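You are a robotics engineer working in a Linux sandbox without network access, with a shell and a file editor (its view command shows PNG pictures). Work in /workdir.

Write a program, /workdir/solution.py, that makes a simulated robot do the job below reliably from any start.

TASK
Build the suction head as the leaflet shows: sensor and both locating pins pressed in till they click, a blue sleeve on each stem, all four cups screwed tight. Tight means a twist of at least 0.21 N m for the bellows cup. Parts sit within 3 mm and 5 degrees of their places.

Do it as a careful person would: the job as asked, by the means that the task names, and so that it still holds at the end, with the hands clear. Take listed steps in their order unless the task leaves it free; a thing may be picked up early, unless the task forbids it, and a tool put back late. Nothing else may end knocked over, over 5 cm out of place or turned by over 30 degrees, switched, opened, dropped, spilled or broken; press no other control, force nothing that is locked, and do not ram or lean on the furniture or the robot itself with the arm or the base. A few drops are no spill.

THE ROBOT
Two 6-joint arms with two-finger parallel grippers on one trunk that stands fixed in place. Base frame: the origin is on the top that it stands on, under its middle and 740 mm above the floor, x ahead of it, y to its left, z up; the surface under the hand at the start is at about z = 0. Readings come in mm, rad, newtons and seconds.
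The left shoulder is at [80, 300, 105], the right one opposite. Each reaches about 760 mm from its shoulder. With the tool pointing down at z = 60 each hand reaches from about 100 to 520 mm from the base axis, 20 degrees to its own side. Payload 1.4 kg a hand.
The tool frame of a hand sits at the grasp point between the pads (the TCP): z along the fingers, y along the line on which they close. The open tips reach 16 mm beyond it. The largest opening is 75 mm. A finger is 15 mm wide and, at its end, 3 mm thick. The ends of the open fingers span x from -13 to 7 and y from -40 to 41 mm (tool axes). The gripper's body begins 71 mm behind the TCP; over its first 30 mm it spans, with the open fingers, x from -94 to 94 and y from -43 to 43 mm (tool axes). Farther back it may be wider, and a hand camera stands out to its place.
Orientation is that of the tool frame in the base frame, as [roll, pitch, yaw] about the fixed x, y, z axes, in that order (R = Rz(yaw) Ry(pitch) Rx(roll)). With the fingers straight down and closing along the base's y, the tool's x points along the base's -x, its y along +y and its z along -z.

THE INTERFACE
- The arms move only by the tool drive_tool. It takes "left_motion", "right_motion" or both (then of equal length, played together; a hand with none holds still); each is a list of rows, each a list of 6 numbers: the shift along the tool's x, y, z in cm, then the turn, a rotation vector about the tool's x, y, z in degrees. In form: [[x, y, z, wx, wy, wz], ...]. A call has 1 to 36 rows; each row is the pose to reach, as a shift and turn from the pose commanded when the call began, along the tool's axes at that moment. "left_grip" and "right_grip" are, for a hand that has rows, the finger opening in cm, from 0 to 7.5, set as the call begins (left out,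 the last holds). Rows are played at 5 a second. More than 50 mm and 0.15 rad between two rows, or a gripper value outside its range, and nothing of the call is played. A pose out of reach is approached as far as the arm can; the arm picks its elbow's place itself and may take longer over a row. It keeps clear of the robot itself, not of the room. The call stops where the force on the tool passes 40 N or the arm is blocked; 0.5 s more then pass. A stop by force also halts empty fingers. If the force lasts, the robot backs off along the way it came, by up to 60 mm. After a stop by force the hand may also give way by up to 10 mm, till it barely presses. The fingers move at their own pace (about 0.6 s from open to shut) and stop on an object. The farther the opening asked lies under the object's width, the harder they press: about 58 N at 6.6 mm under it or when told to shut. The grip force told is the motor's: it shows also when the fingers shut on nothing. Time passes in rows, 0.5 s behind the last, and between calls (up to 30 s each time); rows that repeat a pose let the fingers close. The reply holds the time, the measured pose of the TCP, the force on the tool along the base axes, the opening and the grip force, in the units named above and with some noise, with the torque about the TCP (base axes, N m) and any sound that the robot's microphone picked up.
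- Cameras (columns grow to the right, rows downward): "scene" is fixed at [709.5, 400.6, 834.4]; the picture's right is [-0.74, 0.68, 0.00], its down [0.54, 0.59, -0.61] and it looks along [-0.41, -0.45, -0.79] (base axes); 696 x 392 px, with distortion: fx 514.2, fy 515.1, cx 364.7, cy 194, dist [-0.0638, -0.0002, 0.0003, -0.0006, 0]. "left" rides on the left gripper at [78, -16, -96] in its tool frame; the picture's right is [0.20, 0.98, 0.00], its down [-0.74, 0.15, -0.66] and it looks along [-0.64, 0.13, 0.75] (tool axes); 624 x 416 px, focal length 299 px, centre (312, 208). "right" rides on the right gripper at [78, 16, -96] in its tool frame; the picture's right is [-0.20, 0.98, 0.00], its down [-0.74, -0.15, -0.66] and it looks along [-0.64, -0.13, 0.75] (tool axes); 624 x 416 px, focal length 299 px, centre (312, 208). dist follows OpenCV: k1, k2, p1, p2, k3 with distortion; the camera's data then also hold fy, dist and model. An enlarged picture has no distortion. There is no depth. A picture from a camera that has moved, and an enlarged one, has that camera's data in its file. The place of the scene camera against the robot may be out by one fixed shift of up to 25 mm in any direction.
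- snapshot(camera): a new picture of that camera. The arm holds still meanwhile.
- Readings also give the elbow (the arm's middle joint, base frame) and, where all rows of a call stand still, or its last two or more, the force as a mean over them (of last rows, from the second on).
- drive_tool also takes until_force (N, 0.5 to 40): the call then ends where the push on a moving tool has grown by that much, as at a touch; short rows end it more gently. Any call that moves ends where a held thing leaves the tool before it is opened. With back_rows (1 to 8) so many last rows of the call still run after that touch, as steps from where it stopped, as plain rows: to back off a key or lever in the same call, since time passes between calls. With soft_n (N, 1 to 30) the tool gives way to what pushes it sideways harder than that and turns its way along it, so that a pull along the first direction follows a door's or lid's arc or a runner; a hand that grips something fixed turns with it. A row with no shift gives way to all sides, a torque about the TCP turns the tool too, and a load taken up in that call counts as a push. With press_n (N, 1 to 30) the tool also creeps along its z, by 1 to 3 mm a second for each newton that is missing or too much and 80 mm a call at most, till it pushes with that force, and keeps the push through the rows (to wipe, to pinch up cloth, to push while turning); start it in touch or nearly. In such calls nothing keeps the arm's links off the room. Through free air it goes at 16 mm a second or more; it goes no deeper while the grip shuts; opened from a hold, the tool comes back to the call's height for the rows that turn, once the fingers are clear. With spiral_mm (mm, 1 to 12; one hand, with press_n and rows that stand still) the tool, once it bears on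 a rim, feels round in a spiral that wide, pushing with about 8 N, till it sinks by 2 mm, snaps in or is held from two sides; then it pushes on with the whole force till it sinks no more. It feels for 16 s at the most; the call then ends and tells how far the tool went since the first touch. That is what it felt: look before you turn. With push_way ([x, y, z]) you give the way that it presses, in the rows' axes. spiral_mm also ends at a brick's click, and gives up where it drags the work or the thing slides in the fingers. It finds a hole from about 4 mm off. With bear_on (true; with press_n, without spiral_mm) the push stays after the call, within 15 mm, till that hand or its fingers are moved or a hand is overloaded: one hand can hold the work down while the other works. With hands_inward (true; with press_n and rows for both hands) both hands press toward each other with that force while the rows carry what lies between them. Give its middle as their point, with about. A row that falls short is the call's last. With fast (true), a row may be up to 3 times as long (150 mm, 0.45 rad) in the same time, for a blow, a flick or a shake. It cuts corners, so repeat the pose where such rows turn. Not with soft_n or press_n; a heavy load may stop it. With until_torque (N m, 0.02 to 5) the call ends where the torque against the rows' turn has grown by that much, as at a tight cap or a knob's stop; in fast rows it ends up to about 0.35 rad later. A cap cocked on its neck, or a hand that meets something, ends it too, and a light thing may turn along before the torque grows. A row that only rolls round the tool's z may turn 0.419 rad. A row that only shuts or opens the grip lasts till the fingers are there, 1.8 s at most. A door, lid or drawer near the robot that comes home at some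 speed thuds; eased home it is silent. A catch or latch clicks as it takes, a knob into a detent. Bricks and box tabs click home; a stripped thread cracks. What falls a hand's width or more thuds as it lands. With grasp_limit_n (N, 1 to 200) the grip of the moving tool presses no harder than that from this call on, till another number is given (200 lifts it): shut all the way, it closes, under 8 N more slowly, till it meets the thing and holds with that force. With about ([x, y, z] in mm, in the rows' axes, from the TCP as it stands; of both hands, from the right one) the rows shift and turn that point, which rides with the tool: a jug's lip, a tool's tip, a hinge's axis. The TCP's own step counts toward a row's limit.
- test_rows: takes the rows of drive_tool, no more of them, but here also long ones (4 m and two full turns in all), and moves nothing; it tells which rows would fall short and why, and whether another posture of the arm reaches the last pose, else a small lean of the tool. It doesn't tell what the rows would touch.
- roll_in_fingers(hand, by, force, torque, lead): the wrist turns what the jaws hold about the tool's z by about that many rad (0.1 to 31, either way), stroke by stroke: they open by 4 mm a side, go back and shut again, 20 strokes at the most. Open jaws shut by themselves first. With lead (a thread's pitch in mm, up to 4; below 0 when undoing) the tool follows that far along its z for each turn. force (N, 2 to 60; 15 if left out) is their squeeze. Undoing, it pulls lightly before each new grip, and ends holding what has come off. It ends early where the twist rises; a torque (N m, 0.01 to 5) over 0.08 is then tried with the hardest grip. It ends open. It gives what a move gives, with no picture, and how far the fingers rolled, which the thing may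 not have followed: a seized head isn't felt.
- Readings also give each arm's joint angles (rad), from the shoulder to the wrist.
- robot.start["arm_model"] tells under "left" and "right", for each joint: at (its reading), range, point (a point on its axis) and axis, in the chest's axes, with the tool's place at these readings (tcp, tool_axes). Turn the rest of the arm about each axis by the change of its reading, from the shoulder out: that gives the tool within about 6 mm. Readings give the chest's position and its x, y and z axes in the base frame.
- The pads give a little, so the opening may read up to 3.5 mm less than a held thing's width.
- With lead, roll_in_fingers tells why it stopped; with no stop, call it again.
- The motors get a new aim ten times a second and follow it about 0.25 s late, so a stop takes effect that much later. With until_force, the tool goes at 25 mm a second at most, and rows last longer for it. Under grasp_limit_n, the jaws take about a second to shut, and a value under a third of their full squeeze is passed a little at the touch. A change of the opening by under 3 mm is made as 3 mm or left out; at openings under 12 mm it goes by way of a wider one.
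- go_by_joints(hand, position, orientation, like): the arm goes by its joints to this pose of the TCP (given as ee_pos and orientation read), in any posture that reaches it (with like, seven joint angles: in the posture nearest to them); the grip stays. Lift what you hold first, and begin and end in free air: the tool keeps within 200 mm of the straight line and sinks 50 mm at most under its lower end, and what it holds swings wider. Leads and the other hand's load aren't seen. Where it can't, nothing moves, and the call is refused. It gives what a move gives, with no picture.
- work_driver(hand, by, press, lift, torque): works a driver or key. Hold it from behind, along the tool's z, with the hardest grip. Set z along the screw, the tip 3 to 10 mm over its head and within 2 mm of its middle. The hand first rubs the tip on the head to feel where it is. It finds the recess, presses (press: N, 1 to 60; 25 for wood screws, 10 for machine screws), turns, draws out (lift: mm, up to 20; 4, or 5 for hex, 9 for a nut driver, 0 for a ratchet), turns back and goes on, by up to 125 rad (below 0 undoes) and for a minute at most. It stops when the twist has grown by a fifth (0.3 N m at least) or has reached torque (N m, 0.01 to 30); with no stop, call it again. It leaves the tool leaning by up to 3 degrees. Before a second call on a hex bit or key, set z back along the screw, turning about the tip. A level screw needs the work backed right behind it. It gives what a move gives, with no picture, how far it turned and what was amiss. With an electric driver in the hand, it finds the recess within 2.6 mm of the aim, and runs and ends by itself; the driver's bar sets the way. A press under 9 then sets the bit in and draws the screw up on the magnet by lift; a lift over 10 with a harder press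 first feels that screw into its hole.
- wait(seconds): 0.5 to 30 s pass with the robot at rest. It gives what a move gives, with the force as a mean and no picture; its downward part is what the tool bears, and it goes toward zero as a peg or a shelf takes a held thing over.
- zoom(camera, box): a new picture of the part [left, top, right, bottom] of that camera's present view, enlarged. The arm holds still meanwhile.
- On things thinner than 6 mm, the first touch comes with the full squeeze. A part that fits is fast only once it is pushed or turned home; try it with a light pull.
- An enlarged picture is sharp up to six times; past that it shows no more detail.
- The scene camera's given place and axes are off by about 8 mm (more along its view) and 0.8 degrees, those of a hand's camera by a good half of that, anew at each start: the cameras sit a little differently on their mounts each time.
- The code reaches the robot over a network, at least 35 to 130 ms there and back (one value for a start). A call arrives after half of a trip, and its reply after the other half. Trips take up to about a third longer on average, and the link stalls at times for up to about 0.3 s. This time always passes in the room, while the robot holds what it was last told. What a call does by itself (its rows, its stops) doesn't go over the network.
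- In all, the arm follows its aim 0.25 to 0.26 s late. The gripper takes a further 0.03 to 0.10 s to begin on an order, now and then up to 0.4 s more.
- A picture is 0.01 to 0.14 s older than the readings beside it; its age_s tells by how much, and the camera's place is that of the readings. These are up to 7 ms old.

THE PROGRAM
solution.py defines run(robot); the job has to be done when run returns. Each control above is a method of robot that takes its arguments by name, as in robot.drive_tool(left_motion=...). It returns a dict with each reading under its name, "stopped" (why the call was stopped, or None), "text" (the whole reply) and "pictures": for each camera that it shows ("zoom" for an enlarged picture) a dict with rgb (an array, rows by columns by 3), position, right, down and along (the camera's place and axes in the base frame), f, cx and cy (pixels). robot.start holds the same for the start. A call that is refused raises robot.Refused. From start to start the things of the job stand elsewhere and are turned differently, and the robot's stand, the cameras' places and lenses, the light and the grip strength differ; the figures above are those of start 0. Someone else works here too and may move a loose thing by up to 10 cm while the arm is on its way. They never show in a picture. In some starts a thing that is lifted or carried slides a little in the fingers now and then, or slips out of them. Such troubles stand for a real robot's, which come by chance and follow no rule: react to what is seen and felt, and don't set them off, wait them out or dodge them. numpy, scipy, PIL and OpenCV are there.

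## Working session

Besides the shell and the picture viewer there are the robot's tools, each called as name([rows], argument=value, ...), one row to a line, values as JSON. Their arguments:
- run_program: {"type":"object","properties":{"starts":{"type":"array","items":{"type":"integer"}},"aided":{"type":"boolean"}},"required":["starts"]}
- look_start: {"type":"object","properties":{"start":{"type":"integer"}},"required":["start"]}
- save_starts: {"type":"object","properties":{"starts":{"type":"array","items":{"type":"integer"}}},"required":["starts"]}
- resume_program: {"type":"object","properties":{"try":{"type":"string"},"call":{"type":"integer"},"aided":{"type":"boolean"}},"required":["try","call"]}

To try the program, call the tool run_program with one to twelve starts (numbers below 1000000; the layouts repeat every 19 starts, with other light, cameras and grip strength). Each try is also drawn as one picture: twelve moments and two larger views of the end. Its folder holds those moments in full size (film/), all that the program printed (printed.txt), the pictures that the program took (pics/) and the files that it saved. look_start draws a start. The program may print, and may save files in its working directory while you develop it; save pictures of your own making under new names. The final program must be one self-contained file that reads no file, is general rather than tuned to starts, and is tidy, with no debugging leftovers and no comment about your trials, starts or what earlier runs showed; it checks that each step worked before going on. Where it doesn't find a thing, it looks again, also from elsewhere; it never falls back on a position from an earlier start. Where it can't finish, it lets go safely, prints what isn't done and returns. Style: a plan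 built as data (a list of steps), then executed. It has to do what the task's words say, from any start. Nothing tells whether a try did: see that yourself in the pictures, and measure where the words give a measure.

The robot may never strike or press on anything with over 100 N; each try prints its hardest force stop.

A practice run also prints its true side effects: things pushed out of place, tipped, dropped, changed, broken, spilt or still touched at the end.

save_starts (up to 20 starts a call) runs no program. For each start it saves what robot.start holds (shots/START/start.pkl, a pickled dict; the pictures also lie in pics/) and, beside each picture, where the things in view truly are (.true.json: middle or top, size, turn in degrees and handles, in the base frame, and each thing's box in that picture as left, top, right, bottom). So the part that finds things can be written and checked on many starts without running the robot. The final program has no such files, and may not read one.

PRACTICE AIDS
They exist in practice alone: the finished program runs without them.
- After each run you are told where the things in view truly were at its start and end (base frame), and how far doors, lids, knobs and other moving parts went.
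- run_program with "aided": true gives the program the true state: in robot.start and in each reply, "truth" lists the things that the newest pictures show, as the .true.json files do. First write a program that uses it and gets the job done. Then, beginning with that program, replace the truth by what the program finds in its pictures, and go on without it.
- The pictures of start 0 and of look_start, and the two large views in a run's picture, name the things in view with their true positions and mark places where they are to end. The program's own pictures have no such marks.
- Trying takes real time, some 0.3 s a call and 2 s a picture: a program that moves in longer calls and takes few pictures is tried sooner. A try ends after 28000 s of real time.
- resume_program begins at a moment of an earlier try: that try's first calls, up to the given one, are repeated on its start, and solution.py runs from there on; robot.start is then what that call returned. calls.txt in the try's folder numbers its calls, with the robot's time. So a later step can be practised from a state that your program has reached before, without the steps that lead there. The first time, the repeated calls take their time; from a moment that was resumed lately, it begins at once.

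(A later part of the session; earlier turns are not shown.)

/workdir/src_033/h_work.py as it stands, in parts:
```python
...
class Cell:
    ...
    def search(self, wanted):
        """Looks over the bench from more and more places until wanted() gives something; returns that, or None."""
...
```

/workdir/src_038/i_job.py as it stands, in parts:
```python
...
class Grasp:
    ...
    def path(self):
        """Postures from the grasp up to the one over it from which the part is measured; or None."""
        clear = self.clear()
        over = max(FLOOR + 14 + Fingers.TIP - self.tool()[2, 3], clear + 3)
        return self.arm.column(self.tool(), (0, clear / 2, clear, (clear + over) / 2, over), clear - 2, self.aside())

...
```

```bash
cd /workdir && python - <<'E'
import glob,cv2,numpy as np,re
rows=[]
for s in (433,434,436,440):
    d=f'runs/039_start{s}/pics'
    fs=sorted(glob.glob(d+'/*.png'),key=lambda f:int(re.search(r'/(\d+)_',f).group(1)))
    print(s,[f.split('/')[-1] for f in fs[-4:]])
    ims=[cv2.resize(cv2.imread(f),(624,416)) for f in fs[-2:]]
    for im in ims: cv2.putText(im,str(s),(5,25),0,0.8,(0,255,255),2)
    rows.append(np.hstack(ims))
cv2.imwrite('v/end039.png',np.vstack(rows))
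E
```

```text
433 ['482_right.png', '294_zoom.png', '017_right.png', '238_right.png']
434 ['658_right.png', '086_zoom.png', '017_right.png', '238_right.png']
436 ['305_zoom.png', '432_zoom.png', '274_left.png', '331_zoom.png']
440 ['644_zoom.png', '305_zoom.png', '545_zoom.png', '086_zoom.png']
```

View /workdir/v/end039.png

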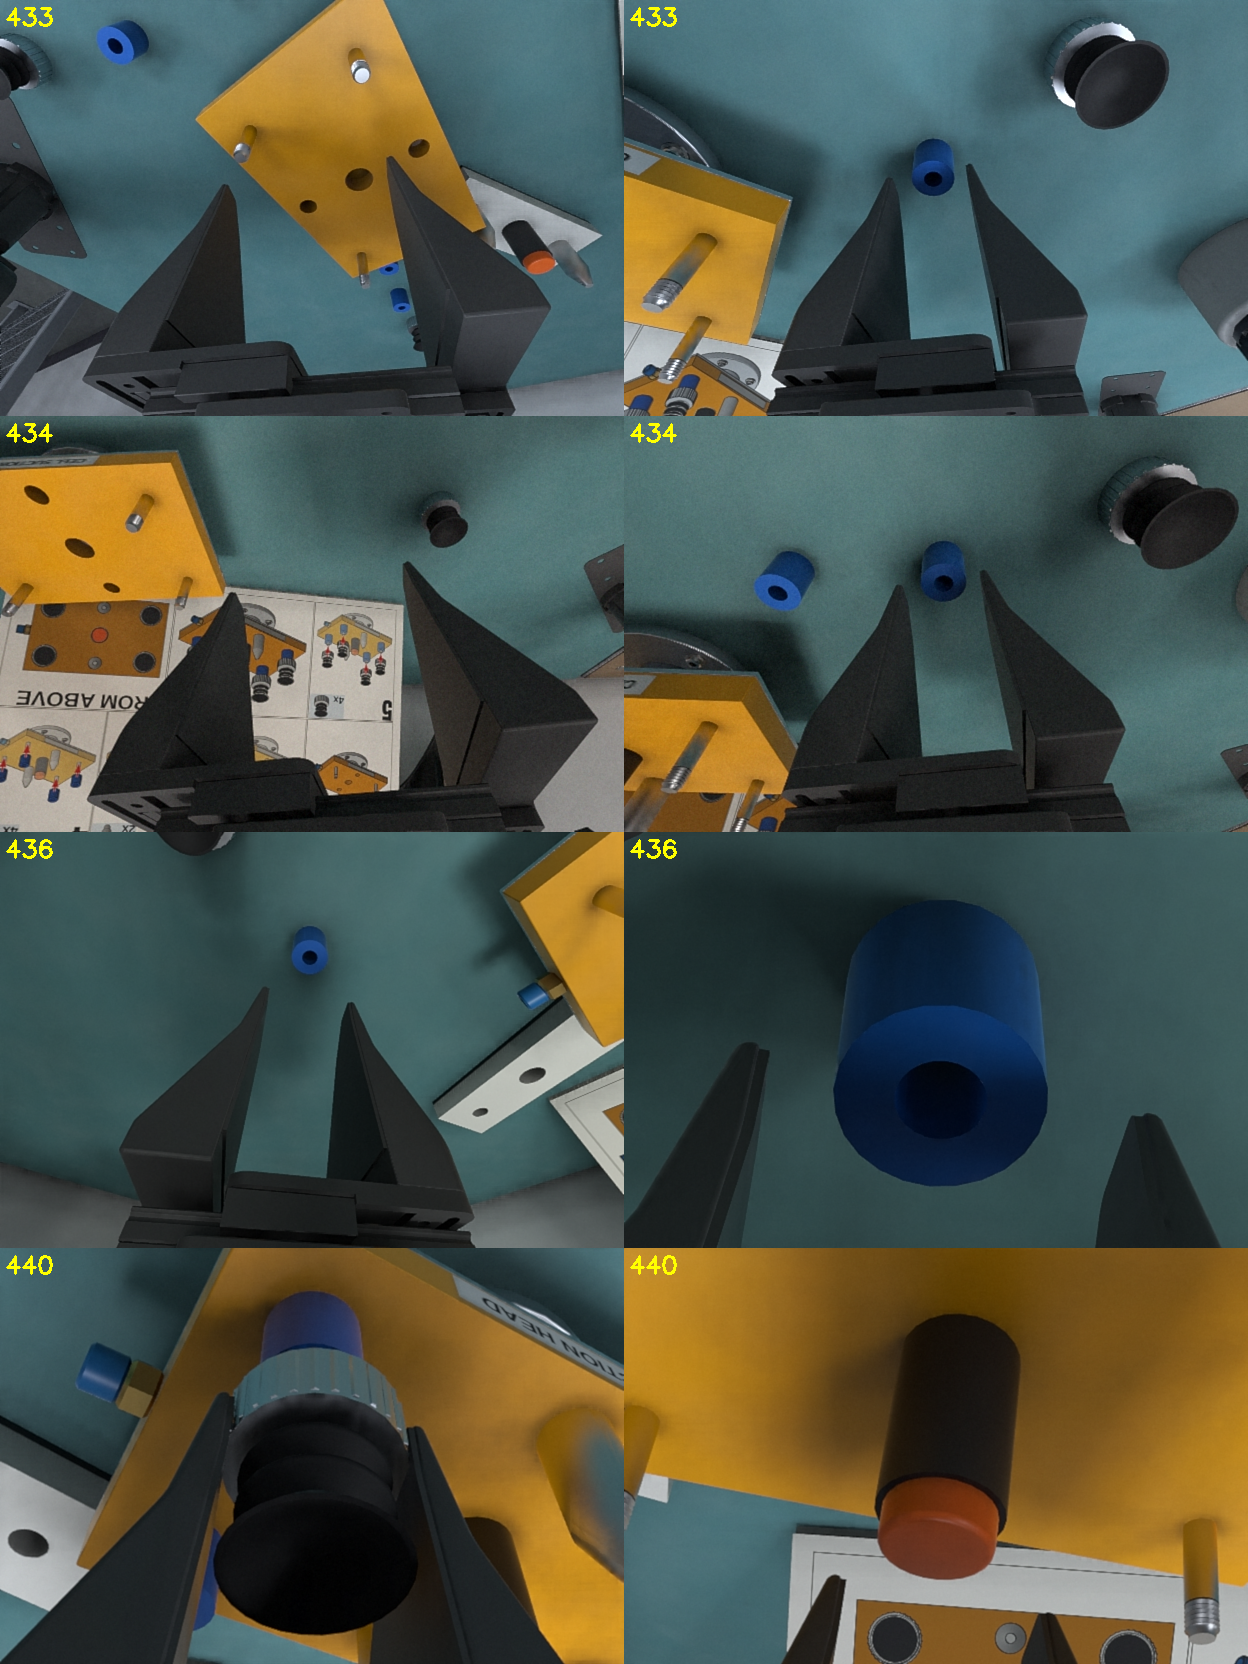

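```bash
cd /workdir && cat > endv.py <<'E'
import glob,cv2,numpy as np,os,sys
rows=[]
for r in sys.argv[1:]:
    fs=sorted(glob.glob(f'runs/{r}/pics/*.png'),key=lambda f:int(os.path.basename(f).split('_')[0]))
    print(r,[os.path.basename(f) for f in fs[-3:]])
    ims=[cv2.resize(cv2.imread(f),(540,360)) for f in fs[-2:]]
    ims.append(cv2.resize(cv2.imread(sorted(glob.glob(f'runs/{r}/film/*.png'))[-1]),(540,360)))
    for im in ims: cv2.putText(im,r,(5,25),0,0.7,(0,255,255),2)
    rows.append(np.hstack(ims))
cv2.imwrite('v/end.png',np.vstack(rows))
E
python endv.py 039_start433 039_start434 039_start436 039_start440
```

```text
039_start433 ['685_zoom.png', '750_right.png', '751_zoom.png']
039_start434 ['671_zoom.png', '716_right.png', '717_zoom.png']
039_start436 ['696_zoom.png', '741_left.png', '742_zoom.png']
039_start440 ['662_zoom.png', '707_left.png', '708_zoom.png']
```

View /workdir/v/end.png

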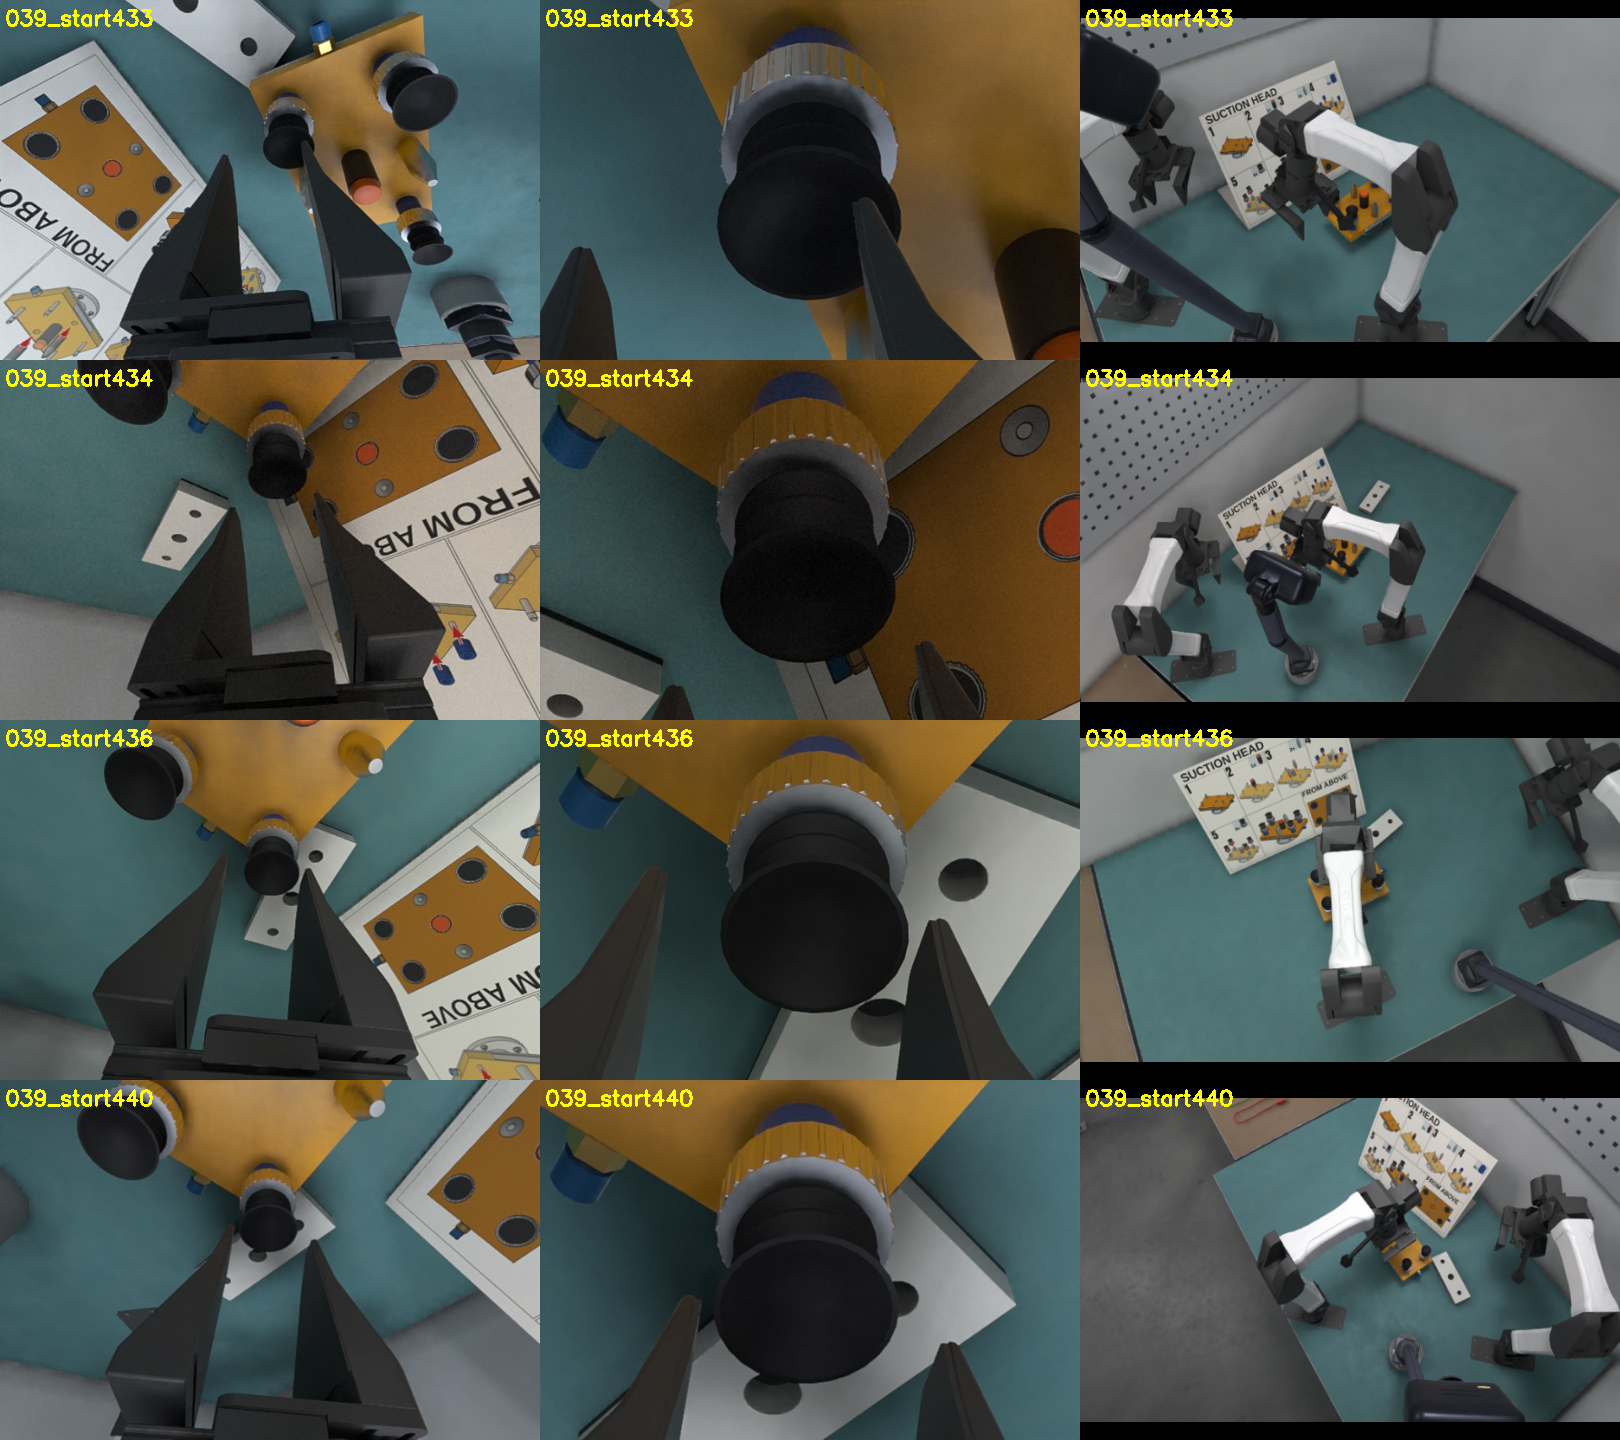

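```bash
cd /workdir && cat src/k_run.py src/j_fit.py
```

```text
# ---------------------------------------------------------------- the plan

@dataclass(frozen=True)
class Step:
    """What to do, with which kind of part, and where on the plate."""
    words: str
    action: object
    kind: Kind = None
    seat: tuple = None

    @property
    def key(self):
        return self.kind, self.seat


PLAN = ([Step("find the plate and the parts", Job.prepare),
         Step("press the sensor in", Job.press_in, SENSORS, (0, 0))]
        + [Step(f"press locating pin {n} in", Job.press_in, PINS, seat) for n, seat in enumerate(PIN_PLACES, 1)]
        + [Step(f"slide sleeve {n} on", Job.slide_on, SLEEVES, seat) for n, seat in enumerate(STEM_PLACES, 1)]
        + [Step(f"screw cup {n} tight", Job.screw_on, CUPS, seat) for n, seat in enumerate(STEM_PLACES, 1)])


def run(robot):
    job, undone = Job(robot), list(PLAN)
    try:
        while undone:
            job.carry_out(undone[0])
            undone.pop(0)
    except (Setback, robot.Refused) as setback:
        print(f"Stopped: {setback}. Not done: {', '.join(step.words for step in undone)}.")
    for _ in range(3):
        try:
            job.finish(*undone[:1])
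            break
        except (Setback, robot.Refused) as setback:
            print(f"The hand is not clear yet: {setback}.")
    if not undone:
        print("The suction head is built.")


# ---------------------------------------------------------------- fitting parts

PITCH = 1.25
TWIST = 0.47
ATTEMPTS = 10


class Job(Handling):
    """The steps of the work."""

    def seat_of(self, step, height=0.0, plate=None):
        """The pose of a part whose foot is on the step's seat, so high over the plate."""
        return (self.bench.plate if plate is None else plate) @ pose((*step.seat, height))

    def measure_at_seat(self, arm, step):
        """The pose of the seat's mouth; what the hand holds is measured afresh in the same pictures."""
        points = apply(self.seat_of(step), patch(10, 10, 0, 20))
        views = self.hand_views(arm, np.vstack([points, apply(arm.tool @ arm.grip, step.kind.shape.hull())]))
        if arm.held and not self.sight_grip(arm, views):
            raise Setback(f"the {step.kind.name} is not made out in the fingers")
        return self.seat_of(step, step.kind.mouth, self.sight_plate(arm, views))

    def height_on_seat(self, arm, step, expected):
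        """How high over the plate the hand camera shows the foot of the step's part, or None."""
        def tried(height):
            place = self.seat_of(step, height, plate)
            shape = Group([(kind.shape, np.eye(4))], self.bench.screens(place, ()))
            fit = find_edges(views[::-1], shape, lambda x: inverse(views[0].camera) @ place @ pose(x), np.zeros(3),
                             np.array([0.5, 0.5, 3]), grid(0, 0, (2.5, 0.5)), (3, 2, 1.5), keep=1)
            log('  on seat', height, fit.x, fit.share, fit.count, show=(views, shape, fit) if height == expected else None)  #DEV
            return fit.share * (fit.count > 30), height + fit.x[2]

        kind = step.kind
        views = self.hand_views(arm, np.vstack([apply(self.seat_of(step, height), kind.shape.hull())
                                                for height in (kind.home, kind.mouth)]))
        plate = self.sight_plate(arm, views)
        share, height = tried(expected)
        if share < 0.7:
            share, height = max(tried(height) for height in np.arange(kind.home, kind.mouth + 1, 4))
        return height if share > 0.5 else None

    def inspect(self, step):
        """Looks whether the step's part is on its seat, from elsewhere too if need be; returns its height or None."""
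        arm, built = self.busy, self.bench.built
        for posture in [None] + self.plate_postures(arm, 4):
            if posture is not None:
                self.go(arm, posture, OPEN)
            expected = built.pop(step.key)
            height = self.height_on_seat(arm, step, expected)
            built[step.key] = expected if height is None else max(height, step.kind.home)
            if height is not None:
                return height
        del built[step.key]
        self.find_another(step.kind, self.seat_of(step)[:3, 3])
        return None

    def check(self, step):
        height = self.inspect(step)
        log('checked', step.kind.name, height and height - step.kind.home)  #DEV
        if height is None or height > step.kind.home + 2:
            raise Setback(f"the {step.kind.name} is not home on its seat")
        self.bench.built[step.key] = step.kind.home

    def line_up(self, arm, step, offset):
        """Brings the held part to just over its seat, offset along the heading; returns the seat's mouth."""
        cost, heading, _ = self.best_heading(arm, step, arm.grip)
        if cost == np.inf:
            raise Setback(f"the {step.kind.name} cannot be fitted as it is held")
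        self.go(arm, self.seat_path(arm, step, arm.grip, heading)[-1])
        for attempt in range(6):
            mouth = shifted(self.measure_at_seat(arm, step), turn("z", heading)[:, 0] * offset)
            foot = inverse(mouth) @ arm.tool @ arm.grip
            log('  foot', foot[:3, 3], foot[:2, 2] / DEG)  #DEV
            aside, tilt, height = norm(foot[:2, 3]), norm(foot[:2, 2]), foot[2, 3]
            if aside < 0.4 + 0.12 * attempt and tilt < 1.2 * DEG and 0 < height < HOVER + 3:
                break
            arm.ease_onto(self.tool_at(arm, mouth, heading, -HOVER))
        return mouth

    def tool_at(self, arm, mouth, heading, depth):
        """The tool's pose when it holds a part at this heading and so deep in the seat."""
        return mouth @ flat_pose(0, 0, heading - bearing(mouth[:, 0]), -depth) @ inverse(arm.grip)

    def feel_in(self, arm, mouth, bite):
        """Lowers the part, and draws it about if it stands on the seat's rim; tells whether it went in."""
        self.lower(arm, mouth, 5.0, force=1.0)
        inward = bearing((mouth - arm.tool @ arm.grip)[:3, 3])
        for angle in inward + np.array([0, 120, -120]) * DEG:
            if self.depth(arm, mouth) < bite - 0.7:
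                aside = (mouth - arm.tool @ arm.grip)[:3, 3] * (1, 1, 0) + 1.2 * turn("z", angle)[:, 0]
                self.lower(arm, mouth, 5.0, aside=aside)
        if bite - 1.6 < self.depth(arm, mouth) < bite:
            self.lower(arm, mouth, 8.0, force=1.0)
        return self.depth(arm, mouth) >= bite

    def enter(self, step):
        """Fetches a part and lowers it until its foot is in the seat; returns the arm and the seat's mouth."""
        arm = self.fetch(step)
        for offset in (0, 0, 1.2, -1.2, 0, 2.4, -2.4):
            mouth = self.line_up(arm, step, offset)
            arm.heard = ""
            if self.feel_in(arm, mouth, step.kind.bite):
                return arm, mouth
            log('! missed', step.kind.name)  #DEV
            self.withdraw(arm, mouth)
        raise Setback(f"the {step.kind.name} does not enter its seat")

    def come_round(self, step):
        """Lowers open fingers round the part on the step's seat.

        Returns the arm, the seat's mouth, the hand's heading and how far the hand can turn from it.
        """
        kind = step.kind
        ways = [(self.best_heading(arm, step, grip_for(kind, lean), 4), arm, lean)
                for arm, lean in itertools.product(self.arms, LEANS)]
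        (cost, heading, span), arm, lean = min(ways, key=lambda w: w[0][0] + 10 * abs(w[2]) + 4 * (not w[1].sightings))
        if cost == np.inf:
            raise Setback(f"no hand can get round the {kind.name} on its seat")
        self.calibrate(arm)
        arm.grip, arm.heard = grip_for(kind, lean), ""
        self.go(arm, self.seat_path(arm, step, arm.grip, heading)[-1], kind.width + PLAY)
        mouth = self.measure_at_seat(arm, step)
        arm.ease_onto(self.tool_at(arm, mouth, heading, -HOVER - 6))
        arm.ease_onto(self.tool_at(arm, mouth, heading, kind.mouth - self.bench.built[step.key]))
        return arm, mouth, heading, span

    def grip_on_seat(self, arm, step):
        arm.set_fingers(0)
        if not arm.holds(step.kind):
            raise Setback(f"the fingers did not close on the {step.kind.name}")

    def hold_in_seat(self, step):
        """Gets a part into its seat, or takes hold of the one that is there; returns the arm and the seat's mouth."""
        if step.key not in self.bench.built:
            return self.enter(step)
        arm, mouth, _, _ = self.come_round(step)
        self.grip_on_seat(arm, step)
        return arm, mouth

    def withdraw(self, arm, mouth):
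        self.lower(arm, mouth, -8.0)
        arm.relax()

    def leave(self, arm, step, mouth):
        """Lets go of the part on its seat and lifts the fingers off it."""
        kind = step.kind
        self.bench.built[step.key] = np.clip(kind.mouth - self.depth(arm, mouth), kind.home, kind.mouth)
        self.let_go(arm, kind)
        self.rise(arm, kind.shape.height - kind.hold + 12)

    def press_in(self, step):
        """Presses a part into its hole, harder and harder, until it clicks."""
        arm, mouth = self.hold_in_seat(step)
        for force in (2, 6, 10, 15, 20, 25, 30, 35):
            self.lower(arm, mouth, -step.kind.home, force)
            if "snap" in arm.heard or "click" in arm.heard:
                break
        else:
            if arm.held and self.depth(arm, mouth) < -step.kind.home - 1:
                self.withdraw(arm, mouth)
                raise Setback(f"the {step.kind.name} does not click")
        self.leave(arm, step, mouth)
        self.check(step)

    def slide_on(self, step):
        """Slides a sleeve down its stem to the plate."""
        if self.bench.built.get(step.key, np.inf) > step.kind.home + 2:
            arm, mouth = self.hold_in_seat(step)
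            self.lower(arm, mouth, step.kind.mouth - 3)
            for force in (1, 3, 6):
                self.lower(arm, mouth, step.kind.mouth, force)
                if self.depth(arm, mouth) > step.kind.mouth - 1.5:
                    break
            if arm.held and self.depth(arm, mouth) < 6:
                self.withdraw(arm, mouth)
                raise Setback("the sleeve does not go down its stem")
            self.leave(arm, step, mouth)
        self.check(step)

    def screw_on(self, step):
        """Sets a cup on its stem with a first turn, takes it anew and screws it tight."""
        if step.key not in self.bench.built:
            arm, mouth = self.enter(step)
            _, heading, span = self.best_heading(arm, step, arm.grip)
            if span:
                self.stroke(arm, mouth, heading - span)
            self.leave(arm, step, mouth)
        self.tighten(step)
        self.check(step)

    def angle_to(self, arm, heading):
        """How far the hand has to turn inward to get to the heading."""
        return wrapped(bearing((arm.tool @ arm.grip)[:, 0]) - heading - 1.2) + 1.2

    def stroke(self, arm, mouth, last):
        """Turns the cup in until the hand has the last heading; tells whether the twist rose before that."""
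        angle, depth = self.angle_to(arm, last), self.depth(arm, mouth)
        path = [arm.reach(self.tool_at(arm, mouth, last + angle - turned, depth + PITCH * turned / (2 * np.pi)))
                for turned in np.linspace(0, angle, 2 + int(abs(angle) / 0.16))[1:]]
        try:
            arm.follow(path, push=arm.lead_for(arm.grip[:3, 3], -2 * UP), until_torque=0.35)
        except Stop as stop:
            log('  stop', str(stop)[20:60], self.angle_to(arm, last) / DEG, arm.torque)  #DEV
            if "torque" not in str(stop):
                raise
            return True
        log('  stroke', angle / DEG, (inverse(mouth) @ arm.tool @ arm.grip)[:3, 3], arm.force, arm.torque, arm.width)  #DEV
        return False

    def snug(self, arm, mouth, last, idle):
        """Turns on in small steps; tells whether the twist got to its mark over the idle one."""
        depth, before = self.depth(arm, mouth), 0.0
        for left in np.arange(self.angle_to(arm, last) - 4 * DEG, -4 * DEG, -4 * DEG)[:8]:
            arm.follow([arm.reach(self.tool_at(arm, mouth, last + left, depth))], push=np.zeros(6))
            twist = arm.torque[2] - idle
            log('  snug', left / DEG, self.angle_to(arm, last) / DEG, twist, arm.force, arm.heard)  #DEV
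            if twist > TWIST and before > 0.6 * TWIST:
                return True
            before = twist
        return False

    def tighten(self, step):
        """Screws the cup that stands on its stem home, stroke by stroke, and twists it tight."""
        arm, mouth, first, span = self.come_round(step)
        depth, idle = CUPS.mouth - self.bench.built[step.key], [0.05]
        for count in range(int(6 * 2 * np.pi / span)):
            self.grip_on_seat(arm, step)
            if self.stroke(arm, mouth, first - span):
                if self.snug(arm, mouth, first - span, np.clip(np.median(idle), 0, 0.2)):
                    log('tight', round(np.degrees((count + 1) * span - self.angle_to(arm, first - span))), 'lean', round(lean_of(arm.grip) / DEG), 'idle', np.median(idle))  #DEV
                    return self.leave(arm, step, mouth)
            else:
                idle.append(arm.torque[2])
            turned = span - self.angle_to(arm, first - span)
            depth = min(depth + PITCH * turned / (2 * np.pi), CUPS.mouth - CUPS.home)
            self.let_go(arm, CUPS)
            arm.follow([arm.reach(self.tool_at(arm, mouth, first - angle, depth))
                        for angle in np.linspace(turned, 0, 12)[1:]])
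        raise Setback("the cup does not get tight")

    # -- going on after a setback

    def get_free(self, step):
        """Leaves a part that is in its seat there, opens fingers that carry nothing, and lifts the hand.

        Tells whether a part has been lost on the way.
        """
        arm, lost = self.busy, False
        arm.relax()
        if arm.held:
            foot = (inverse(self.seat_of(step, step.kind.mouth)) @ arm.tool @ arm.grip)[:3, 3]
            lost = arm.is_empty and norm(foot[:2]) > 12
            log('lost' if arm.is_empty else '  held', arm.width, foot, arm.heard)  #DEV
            if lost:
                arm.held = None
            elif arm.is_empty or norm(foot[:2]) < 4 and foot[2] < 0.5 - step.kind.bite:
                self.leave(arm, step, self.seat_of(step, step.kind.mouth))
        if not arm.held and arm.opening == 0:
            self.let_go(arm, step.kind)
        self.rise(arm, 20)
        return lost

    def recover(self, step, attempt):
        """Frees the hand and finds out what has become of the step's part; a stubborn one is taken anew."""
        if self.busy is None:
            return
        if self.get_free(step):
            self.find_another(step.kind, self.busy.tool[:3, 3])
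        elif step.key in self.bench.built:
            self.inspect(step)
        elif self.busy.held and attempt % 3 == 0:
            self.set_down(self.busy, step)

    def carry_out(self, step):
        """Does the step, beginning anew after each setback; the last setback is passed on."""
        for attempt in range(ATTEMPTS):
            try:
                if attempt:
                    self.recover(step, attempt)
                return step.action(self, step)
            except (Setback, self.robot.Refused) as setback:
                log('SETBACK', step.kind and step.kind.name, step.seat, setback)  #DEV
                if attempt == ATTEMPTS - 1:
                    raise

    def finish(self, unfinished=None):
        """Sets down what is still held from an unfinished step and takes the hand out of the way."""
        if self.busy is not None:
            if unfinished:
                self.get_free(unfinished)
            if self.busy.held:
                self.set_down(self.busy, unfinished)
            self.go(self.busy, self.homes[self.busy], OPEN)

    def prepare(self, step):
        """Begins with a fresh look at the bench."""
        self.bench, self.scene_fault = Bench(), np.eye(4)
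        for arm in self.arms:
            arm.forget_calibration()
        self.get_ready()
        self.take_stock()
        log('plate', self.bench.plate[:3, 3], bearing(self.bench.plate[:, 0]) / DEG, len(self.bench.parts))  #DEV
```

```bash
cd /workdir && cat src/h_work.py
```

```text
# ---------------------------------------------------------------- the robot at the bench

FLOOR = 62.0
HOVER = 3.0
PLAY = 9.0
REGRIP_COST = 20.0
TUCKED = 0.24
LEANS = np.array([0, 10, 20, 28, 36, 43, 48, -14, -26]) * DEG
GRIP_POINT = np.array([1.0, 0, 11.0])
SURROUNDINGS = Slab(50, 50, -30, []).hull()


def grip_for(kind, lean):
    """The pose in the tool's frame of a standing part that is taken with this lean."""
    axes = hand_axes(0, lean)
    return inverse(pose(UP * (kind.hold + kind.spare * abs(np.sin(lean))) - axes @ GRIP_POINT, axes))


def perch(swing, roll=0.0, tuck=0.0):
    """A high, drawn-in posture from which the hand camera overlooks the bench."""
    return np.array([swing, -0.1 - tuck, 1.75 + tuck, 1.3, 0, roll])


def is_in_sight(arm, posture, point, obstacles):
    eye = (arm.tool_in(posture) @ arm.mount)[:3, 3]
    return obstacles.distance(np.linspace(point, eye, 20)[1:], 20.0).min() > 0


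class Cell:
    """Both arms and the bench: getting about, looking round and measuring."""

    def __init__(self, robot):
        self.robot, self.bench = robot, Bench()
        self.arms = [Arm(robot, hand) for hand in BASES]
        self.homes = {arm: perch(arm.read[0], arm.read[5]) for arm in self.arms}
        self.filled = np.vstack([arm.balls() for arm in self.arms])
        self.scene_fault = np.eye(4)
        self.busy = None

    # -- getting about

    def obstacles(self, arm, without=None):
        found = self.bench.obstacles(without)
        for other in self.arms:
            if other is not arm:
                balls = other.balls(self.homes[other] if other is self.busy else None)
                found.balls = np.vstack([found.balls, balls[balls[:, 3] > 9]])
        return found

    def load(self, arm):
        return arm.carried(max(arm.width, arm.opening), arm.held and arm.held.kind, arm.grip)

    def rise(self, arm, height=None):
        """Lifts the hand by the height, or until it and what it holds are over the things on the table."""
        if height is None:
            balls = self.load(arm)
            height = FLOOR + 12 - (apply(arm.tool @ inverse(arm.end), balls[:, :3])[:, 2] - balls[:, 3]).min()
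        heights = np.linspace(0, height, 2 + int(abs(height) / 8))[1:]
        while height > 1 and len(heights):
            path = arm.column(arm.tool, heights, straight=-8)
            if path is not None:
                return arm.follow(path, step=12)
            heights = heights[:-1]

    def go(self, arm, goal, opening=None):
        """Moves through free air."""
        if self.busy not in (None, arm):
            idle, self.busy = self.busy, None
            self.go(idle, self.homes[idle])
        self.busy = arm
        self.rise(arm)
        obstacles, balls = self.obstacles(arm), self.load(arm)
        if opening is not None and opening > arm.width:
            balls = np.vstack([balls, arm.carried(opening)])
        for wanted in (22, 10):
            way = find_way(lambda q: obstacles.clearance(arm, q, balls, FLOOR), arm.posture, goal, wanted)
            if way is not None:
                arm.follow(way[1:], opening=opening)
                break
        if way is None or norm((arm.tool - arm.tool_in(goal))[:3, 3]) > 25:
            raise Setback(f"the {arm.hand} arm finds no free way")

    def find_home(self, arm):
        """A perch near the arm's present posture that keeps well off everything."""
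        postures = np.array([perch(arm.read[0] + swing, arm.read[5], tuck)
                             for swing in np.linspace(-0.6, 0.6, 9) for tuck in (0, TUCKED / 2, TUCKED)])
        postures = postures[np.abs(postures[:, 0]) < 1.7]
        gaps = self.obstacles(arm).clearance(arm, postures, self.load(arm), FLOOR)
        return postures[np.argmax(np.minimum(gaps, 40) - 0.06 * travel(postures, arm.posture))]

    def perches(self, arm, tuck=0.0):
        ahead = bearing(self.bench.plate[:3, 3] - BASES[arm.hand])
        postures = [perch(np.clip(ahead + k * 0.62, -1.7, 1.7), 0, tuck) for k in (0, 1, -1, 2, -2)]
        gaps = self.obstacles(arm).clearance(arm, np.array(postures), self.load(arm), FLOOR)
        return [posture for posture, gap in zip(postures, gaps) if gap > 25] or [self.homes[arm]]

    # -- looking round

    def block_robot(self, view, arms, grow):
        view.block_balls(MAST, grow - 10)
        for arm in self.arms:
            view.block(patch(38 + grow, 102 + grow, 0, 70) + BASES[arm.hand] * (1, 1, 0))
        for arm in arms:
            view.block_balls(arm.balls(), grow)

    def scene_view(self, box=None):
        view = View(picture_from(self.robot, "scene", box))
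        view.camera = view.told @ self.scene_fault
        self.block_robot(view, self.arms, 5)
        view.blocked[view.orange() > 0.5] = 0
        return view

    def hand_view(self, arm, box=None):
        view = arm.look(box)
        self.block_robot(view, [other for other in self.arms if other is not arm], 8)
        return view

    def hand_views(self, arm, points, margin=12):
        """The hand camera's whole picture, and an enlargement of the part that shows the points."""
        whole = self.hand_view(arm)
        return [whole, self.hand_view(arm, whole.box_round(points, margin))]

    def scene_overlooks(self):
        return overlooks(View(self.robot.start["pictures"]["scene"]), self.bench.plate[:3, 3])

    def survey_from_above(self):
        if self.scene_overlooks():
            view = self.scene_view()
            self.bench.follow_leaflet(view)
            self.bench.survey(view, 7.0)

    def survey_by_hand(self, arm, view):
        if arm.held:
            view.block(apply(arm.tool @ arm.grip, arm.held.kind.shape.hull() * 1.2))
        self.bench.survey(view, 5.0)

    def by_use(self):
        """The arms, the one that is at work first."""
        return sorted(self.arms, key=lambda arm: (not arm.sightings, arm is not self.busy))

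    def views_all_over(self, near):
        """Gives ever new views of the table, most of them round a point, each with the camera that took it."""
        spots = self.bench.table_spots() + 10 * UP
        worth = 1 / (1 + (norm((spots - near)[:, :2]) / 100) ** 2)
        for arm in self.by_use():
            untried = norm(spots - BASES[arm.hand]) < 760
            cameras = [(functools.partial(self.hand_view, arm), 0.85), (self.scene_view, 0.15)]
            with suppress(Setback):
                self.calibrate(arm)
                while (worth * untried).max() > 0.01:
                    spot = spots[np.argmax(worth * untried)]
                    untried &= norm(spots - spot) > 45
                    for posture in self.viewpoints(arm, spot, 1):
                        with suppress(Setback):
                            self.go(arm, posture, OPEN)
                        log(' lookout', arm.hand, spot, (worth * untried).max())  #DEV
                        for camera, gain in cameras[:1 + self.scene_overlooks()]:
                            view = camera()
                            yield view, camera
                            worth *= 1 - gain * view.read(view.blocked == 0, spots) * overlooks(view, spots)

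    def leads(self, kind, near):
        """Gives parts of this kind that may be there, as more and more of the bench is seen."""
        def is_fresh(spot):
            return sum(norm((spot - other)[:2]) < 20 for other in tried) < 3

        bench, known, tried = self.bench, list(self.bench.parts), []
        yield from sorted(bench.in_empty_slots(kind), key=lambda part: norm(part.spot - near))
        for view, camera in self.views_all_over(near):
            spots = sorted(filter(is_fresh, bench.unknown_things(view)), key=lambda spot: norm(spot - near))[:3]
            bench.survey(view, 7.0)
            found = [part for part in bench.parts_of(kind) if part not in known and is_fresh(part.spot)]
            tried += [part.spot for part in found] * 2 or spots
            if not found:
                found = [bench.recognised(camera(view.box_round(spot + SURROUNDINGS)), kind, spot) for spot in spots]
            yield from filter(None, found)

    def find_another(self, kind, near):
        """Searches the bench, if a part of this kind is lacking, for one that rests in whatever way."""
        return self.bench.lacks(kind) and any(self.confirm(part) for part in self.leads(kind, near))

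    def by_nearness(self):
        """The arms, the one nearer to the plate first."""
        return sorted(self.arms, key=lambda arm: norm(self.bench.plate[:3, 3] - BASES[arm.hand]))

    def first_looks(self):
        """Gives ever new views of a bench that is hardly known yet; the arms move only drawn in."""
        yield [self.scene_view()]
        for arm in self.arms:
            self.homes[arm] = perch(arm.read[0], arm.read[5], TUCKED)
            arm.follow([self.homes[arm]])
        yield [self.scene_view()] + [self.hand_view(arm) for arm in self.arms]
        arm = self.by_nearness()[0]
        for posture in self.perches(arm, TUCKED)[:3]:
            with suppress(Setback):
                self.go(arm, posture)
            yield [self.scene_view(), self.hand_view(arm)]

    def locate(self):
        """Finds the plate and the leaflet roughly; while they do not show plainly, it looks from more places."""
        for views in self.first_looks():
            for view in views:
                clarity = self.bench.find_plate(view)
            self.bench.set_walls(self.filled)
            if clarity > 0.6:
                return
        if clarity < 0.25:
            raise Setback("the plate and the leaflet are not to be seen")

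    def get_ready(self):
        """Finds the plate, and calibrates the arm nearer to it and the scene camera."""
        self.locate()
        bench, (main, other) = self.bench, self.by_nearness()
        self.homes = {arm: self.find_home(arm) for arm in self.arms}
        if norm((other.tool - bench.plate)[:2, 3]) < 250:
            self.go(other, self.homes[other])
        self.calibrate(main)
        with suppress(Setback):
            ahead = bearing(bench.leaflet[:3, 3] - BASES[main.hand])
            self.go(main, min(self.perches(main), key=lambda posture: abs(posture[0] - ahead)))
            bench.follow_leaflet(self.hand_view(main))
        bench.set_walls(self.filled)
        bench.doubt = 8.0
        self.homes = {arm: self.find_home(arm) for arm in self.arms}
        self.go(other, self.homes[other])
        bench.doubt = 0.0
        with suppress(Setback):
            self.step_aside(main)
        self.calibrate_scene_camera()

    def take_stock(self):
        """Surveys the bench and searches for what is hidden, so that no part is in the way unknown."""
        self.survey_from_above()
        for kind in (SENSORS, SLEEVES, CUPS):
            for _ in range(kind.count):
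                if not self.find_another(kind, self.bench.plate[:3, 3]):
                    break

    def step_aside(self, arm):
        """Perches the arm where it hides least of the plate and its surroundings from the scene camera."""
        def hidden(posture):
            view = View(self.robot.start["pictures"]["scene"])
            view.block_balls(arm.balls(posture), 10)
            return sum(view.read(view.blocked, apply(self.bench.plate, points)).mean()
                       for points in (patch(100, 65, 0, 20), patch(350, 180, -40, 35)))

        self.go(arm, min(self.perches(arm), key=hidden))

    def calibrate_scene_camera(self):
        """Finds the scene camera's true pose from where it shows the plate."""
        plate, whole = self.bench.plate, self.scene_view()
        guess, score = best_placing(whole, Colours(whole).plate_marks(), plate[:2, 3], 80, 6, [bearing(plate[:, 0])])
        guess = shifted(guess, UP * PLATE_TOP) if score > 0.25 else plate
        close = self.scene_view(whole.box_round(apply(guess, PLATE.hull()), 8))
        x = np.r_[(plate - guess)[:3, 3] @ whole.told[:3, :3], 0, 0, 0]
        self.scene_fault, spread = small_pose(x), np.array([14, 14, 14, 0.008, 0.008, 0.008])

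        def place_of(y):
            return inverse(whole.told @ small_pose(y)) @ plate

        x = fit_edges([whole], PLATE, place_of, x, np.zeros(6), spread, (3, 3, 2)).x
        fit = fit_edges([close], PLATE, place_of, x, np.zeros(6), spread, (6, 4, 3, 2))
        log('scene', score, (plate - guess)[:2, 3], fit.x[:3], fit.x[3:] / DEG, fit.share, fit.count, show=([close], PLATE, fit))  #DEV
        if fit.share > 0.4:
            self.scene_fault = small_pose(fit.x)

    # -- measuring

    def viewpoints(self, arm, point, count, part=None, covered=False):
        """Postures that show the point, or the part there, and differ from each other as much as they can."""
        obstacles, postures, chosen = self.obstacles(arm, part), [], []
        ahead = bearing(point - BASES[arm.hand])
        for heading, lean, back, height in itertools.product(
                ahead + np.arange(-90, 91, 30) * DEG, (0, 0.2, 0.4), (30, 90, 150, 220), (128, 163)):
            position = point * (1, 1, 0) - turn("z", heading)[:, 0] * back + UP * height
            tool = pose(position, hand_axes(heading, lean))
            seen, posture = unit(apply(inverse(tool @ arm.mount), point)), arm.posture_for(tool)
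            if posture is not None and leeway(posture) > 0.1 and abs(seen[0]) < 0.3 and -0.42 < seen[1] < -0.08:
                if covered or is_in_sight(arm, posture, point, obstacles):
                    postures.append(posture)
        if postures:
            gaps = obstacles.clearance(arm, np.array(postures), arm.carried(OPEN), FLOOR)
            postures = np.array(postures)[gaps >= min(15, np.median(gaps))]
            away = -travel(postures, np.median(postures, 0))
            for _ in range(min(count, len(postures))):
                chosen.append(postures[away.argmax()])
                away = np.min([travel(postures, posture) for posture in chosen], 0)
        return chosen

    def plate_postures(self, arm, count):
        return self.viewpoints(arm, self.bench.plate[:3, 3], count, covered=True)

    def confirm(self, part):
        """Tells whether a hand camera makes the part out from some place; if not, it is forgotten."""
        parts = self.bench.parts
        if part not in parts:
            parts.append(part)
        places = ((arm, posture) for arm in self.by_use() for posture in self.viewpoints(arm, part.middle, 3, part))
        for arm, posture in itertools.islice(places, 3):
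            with suppress(Setback):
                self.calibrate(arm)
                self.go(arm, posture, OPEN)
                if self.sight_part(arm, part) or self.sight_anew(arm, part):
                    return True
            if part not in parts:
                return False
        parts.remove(part)
        return False

    def calibrate(self, arm):
        """Shows the plate to the hand camera from several postures, unless that has been done."""
        for posture in self.plate_postures(arm, 12) if len(arm.sightings) < 3 else ():
            with suppress(Setback):
                self.go(arm, posture, OPEN)
                view = self.hand_view(arm)
                if arm.mount_fits:
                    self.sight_plate(arm, [view])
            if len(arm.sightings) >= 5:
                return
        if len(arm.sightings) < 3:
            raise Setback(f"the {arm.hand} hand's camera does not make out the plate")

    def fit_plate(self, arm, views):
        """The plate's pose in the camera's frame, or None. If it is not where expected, it is sought farther."""
        def place_of(x):
            return expected @ small_pose(x)

        def tried(x, spread, least):
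            nearby = grid((6, 1), (6, 1), (3, 3), 0, 0, 0)
            fit = find_edges(views[:1], shape, place_of, x, spread, nearby, (5, 4, 3, 2), keep=2)
            fit = fit_edges(views, shape, place_of, fit.x, np.zeros(6), spread, (2, 1.5))
            log('  plate', fit.x[:3], fit.x[3:] / DEG, fit.share, fit.count, show=(views, shape, fit))  #DEV
            return fit if fit.share > least and fit.count > 60 else None

        expected = inverse(views[0].camera) @ self.bench.plate
        screens = [(arm.held.kind.shape, inverse(self.bench.plate) @ arm.tool @ arm.grip)] if arm.held else []
        shape = Group([(PLATE, np.eye(4))] + self.bench.fixtures(), screens)
        narrow, wide = np.array([3, 3, 2, 0.01, 0.01, 0.01]), np.array([20, 20, 12, 0.05, 0.05, 0.06])
        fit = tried(np.zeros(6), *((narrow, 0.5) if len(arm.sightings) >= 3 else (wide, 0.72)))
        if fit is None:
            rough = find_edges([views[0].coarse(views[0].orange(), 3)], PLATE, place_of, np.zeros(6), wide,
                               grid((45, 3), (45, 3), (14, 7), 0, 0, (0.2, 0.05)), (5, 4, 3, 2))
            fit = tried(rough.x, wide, 0.72)
        return fit and fit.place

    def sight_plate(self, arm, views):
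        """The plate's pose as these views show it, or None. It also goes into the arm's calibration."""
        place = self.fit_plate(arm, views)
        if place is None:
            return None
        if not arm.held or len(arm.sightings) < 14:
            arm.sightings.append((arm.read, place))
            alone = not any(other.sightings for other in self.arms if other is not arm)
            found = arm.calibrate(self.bench.plate, (30, 30, 0.1) if alone else (1, 1, 0.004))
            self.bench.plate = found if alone else self.bench.plate
            for view in views:
                view.camera = arm.tool @ arm.mount
        return views[0].camera @ place

    def sight_holder(self, views, reach):
        """Measures where the holder stands; tells whether it was made out."""
        bench, camera = self.bench, views[0].camera
        expected = inverse(camera) @ shifted(bench.holder, UP * (HOLDER_TOP - bench.holder[2, 3]))
        stock = [part for part in bench.parts if part.slot is not None]
        members = [(part.kind.shape, pose((part.slot, 0, -HOLDER_DEPTH))) for part in stock]
        group = Group([(HOLDER, np.eye(4))] + members, bench.screens(bench.holder, stock))
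        trials = grid((reach, 1), (reach, 1), (3, 3), (0.004 * reach, 0.02))
        fit = find_edges(views[:1], group, lambda x: expected @ flat_pose(x[0], x[1], x[3], x[2]), np.zeros(4),
                         np.array([reach, reach, 1.2, 0.08]), trials, shows=lambda at: apply(camera, at)[:, 2] > 0)
        log('  holder', fit.x, fit.share, fit.count, show=(views, group, fit))  #DEV
        bench.holder_missed = fit.share <= 0.4
        if fit.share > 0.4:
            bench.set_holder(camera @ fit.place, 2.0)
        return fit.share > 0.4

    def sight_part(self, arm, part):
        """Measures where a loose part rests; tells whether it was made out."""
        def place_of(x):
            return inverse(views[0].camera) @ part.kind.resting(spot + x[:3], part.heading + x[3], part.tip)

        def shows(points):
            return apply(views[0].camera, points)[:, 2] > low

        views, reach = self.hand_views(arm, part.hull(), 12 + 2 * part.doubt), 4 + 2.5 * part.doubt
        made_out = part.slot is None or self.sight_holder(views, reach)
        if made_out:
            shape = Group([(part.kind.shape, np.eye(4))], self.bench.screens(part.place, [part]))
            if part.slot is None:
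                spot, low = part.footing, -9
                trials = grid((reach, 0.6), (reach, 0.6), (2, 2), (0.1 * part.lying, 0.05))
            else:
                spot, low, reach, trials = part.spot, HOLDER_TOP - 2, 1.0, grid(0, 0, 0, 0)
            spread = np.array([reach, reach, 0.6, 0.1 * part.lying + 1e-4])
            fit = max((find_edges(order, shape, place_of, np.zeros(4), spread, trials, shows=shows)
                       for order in (views, views[::-1])), key=lambda found: found.share)
            log('  part', part.kind.name, part.spot, part.tip, fit.x, fit.share, fit.count, show=(views, shape, fit))  #DEV
            made_out = fit.share > 0.48 and fit.count > 30
        if made_out:
            part.spot, part.heading, part.doubt = spot + fit.x[:3], part.heading + fit.x[3], 1.0
            self.bench.block_parts(views[0], [part])
        self.survey_by_hand(arm, views[0])
        return made_out

    def sight_anew(self, arm, part):
        """Like sight_part, for a part that may rest in another way than was thought."""
        if part.slot is not None or part not in self.bench.parts:
            return False
        view = self.hand_views(arm, part.spot + SURROUNDINGS)[1]
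        found = self.bench.recognised(view, part.kind, part.footing, [part])
        if found is not None:
            part.spot, part.heading, part.tip, part.doubt = found.spot, found.heading, found.tip, found.doubt
        return found is not None and self.sight_part(arm, part)

    def sight_grip(self, arm, views):
        """Measures how the part sits in the fingers; tells whether it was made out or is merely hidden."""
        def shows(points):
            x, y, z = apply(arm.mount, points).T
            return (np.abs(y) < arm.width / 2 - 1.5) | (z > Fingers.TIP + 2) | (z < -8)

        def place_of(x):
            return inverse(arm.mount) @ arm.taken_with @ hold @ small_pose(np.r_[x, 0]) @ inverse(hold)

        kind, hold = arm.held.kind, pose(UP * arm.held.kind.hold)
        shape = Group([(kind.shape, np.eye(4))], self.bench.screens(arm.tool @ arm.grip, ()))
        hidden = [view.blocked for view in views]
        for view in views:
            view.blocked = np.zeros_like(view.blocked)
        firm = np.array([0.6, 0.25, 0.6, 0.003, 0.015])
        fit = find_edges(views[::-1], shape, place_of, np.zeros(5), firm, grid((2, 0.5), 0, (2, 0.5), 0, 0),
                         shows=shows, keep=2)
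        loose, trials = np.array([6, 0.3, 8, 0.005, 0.08]), grid((10, 0.7), 0, (13, 0.7), 0, (0.2, 0.04))
        slid = max((find_edges(views[::-1], shape, place_of, (0, 0, sunk, 0, 0), loose, trials, shows=shows, keep=3)
                    for sunk in (-2, kind.hold - kind.shape.height + 4)), key=lambda found: found.share)
        for view, blocked in zip(views, hidden):
            view.blocked = blocked
        log('  grip', fit.x[:3], fit.x[3:] / DEG, fit.share, fit.count, '|', slid.x[:3], slid.x[3:] / DEG, slid.share, show=(views, shape, fit))  #DEV
        if fit.shown < 50:
            return True
        if slid.share > max(fit.share + 0.08 * (norm(fit.x / firm) < 3), 0.5):
            log('! slid', slid.x[:3], slid.x[3:] / DEG, fit.share, slid.share, show=(views, shape, slid))  #DEV
            fit, arm.taken_with = slid, arm.mount @ slid.place
        if fit.share > 0.45:
            arm.grip = arm.mount @ fit.place
        return fit.share > 0.45
```

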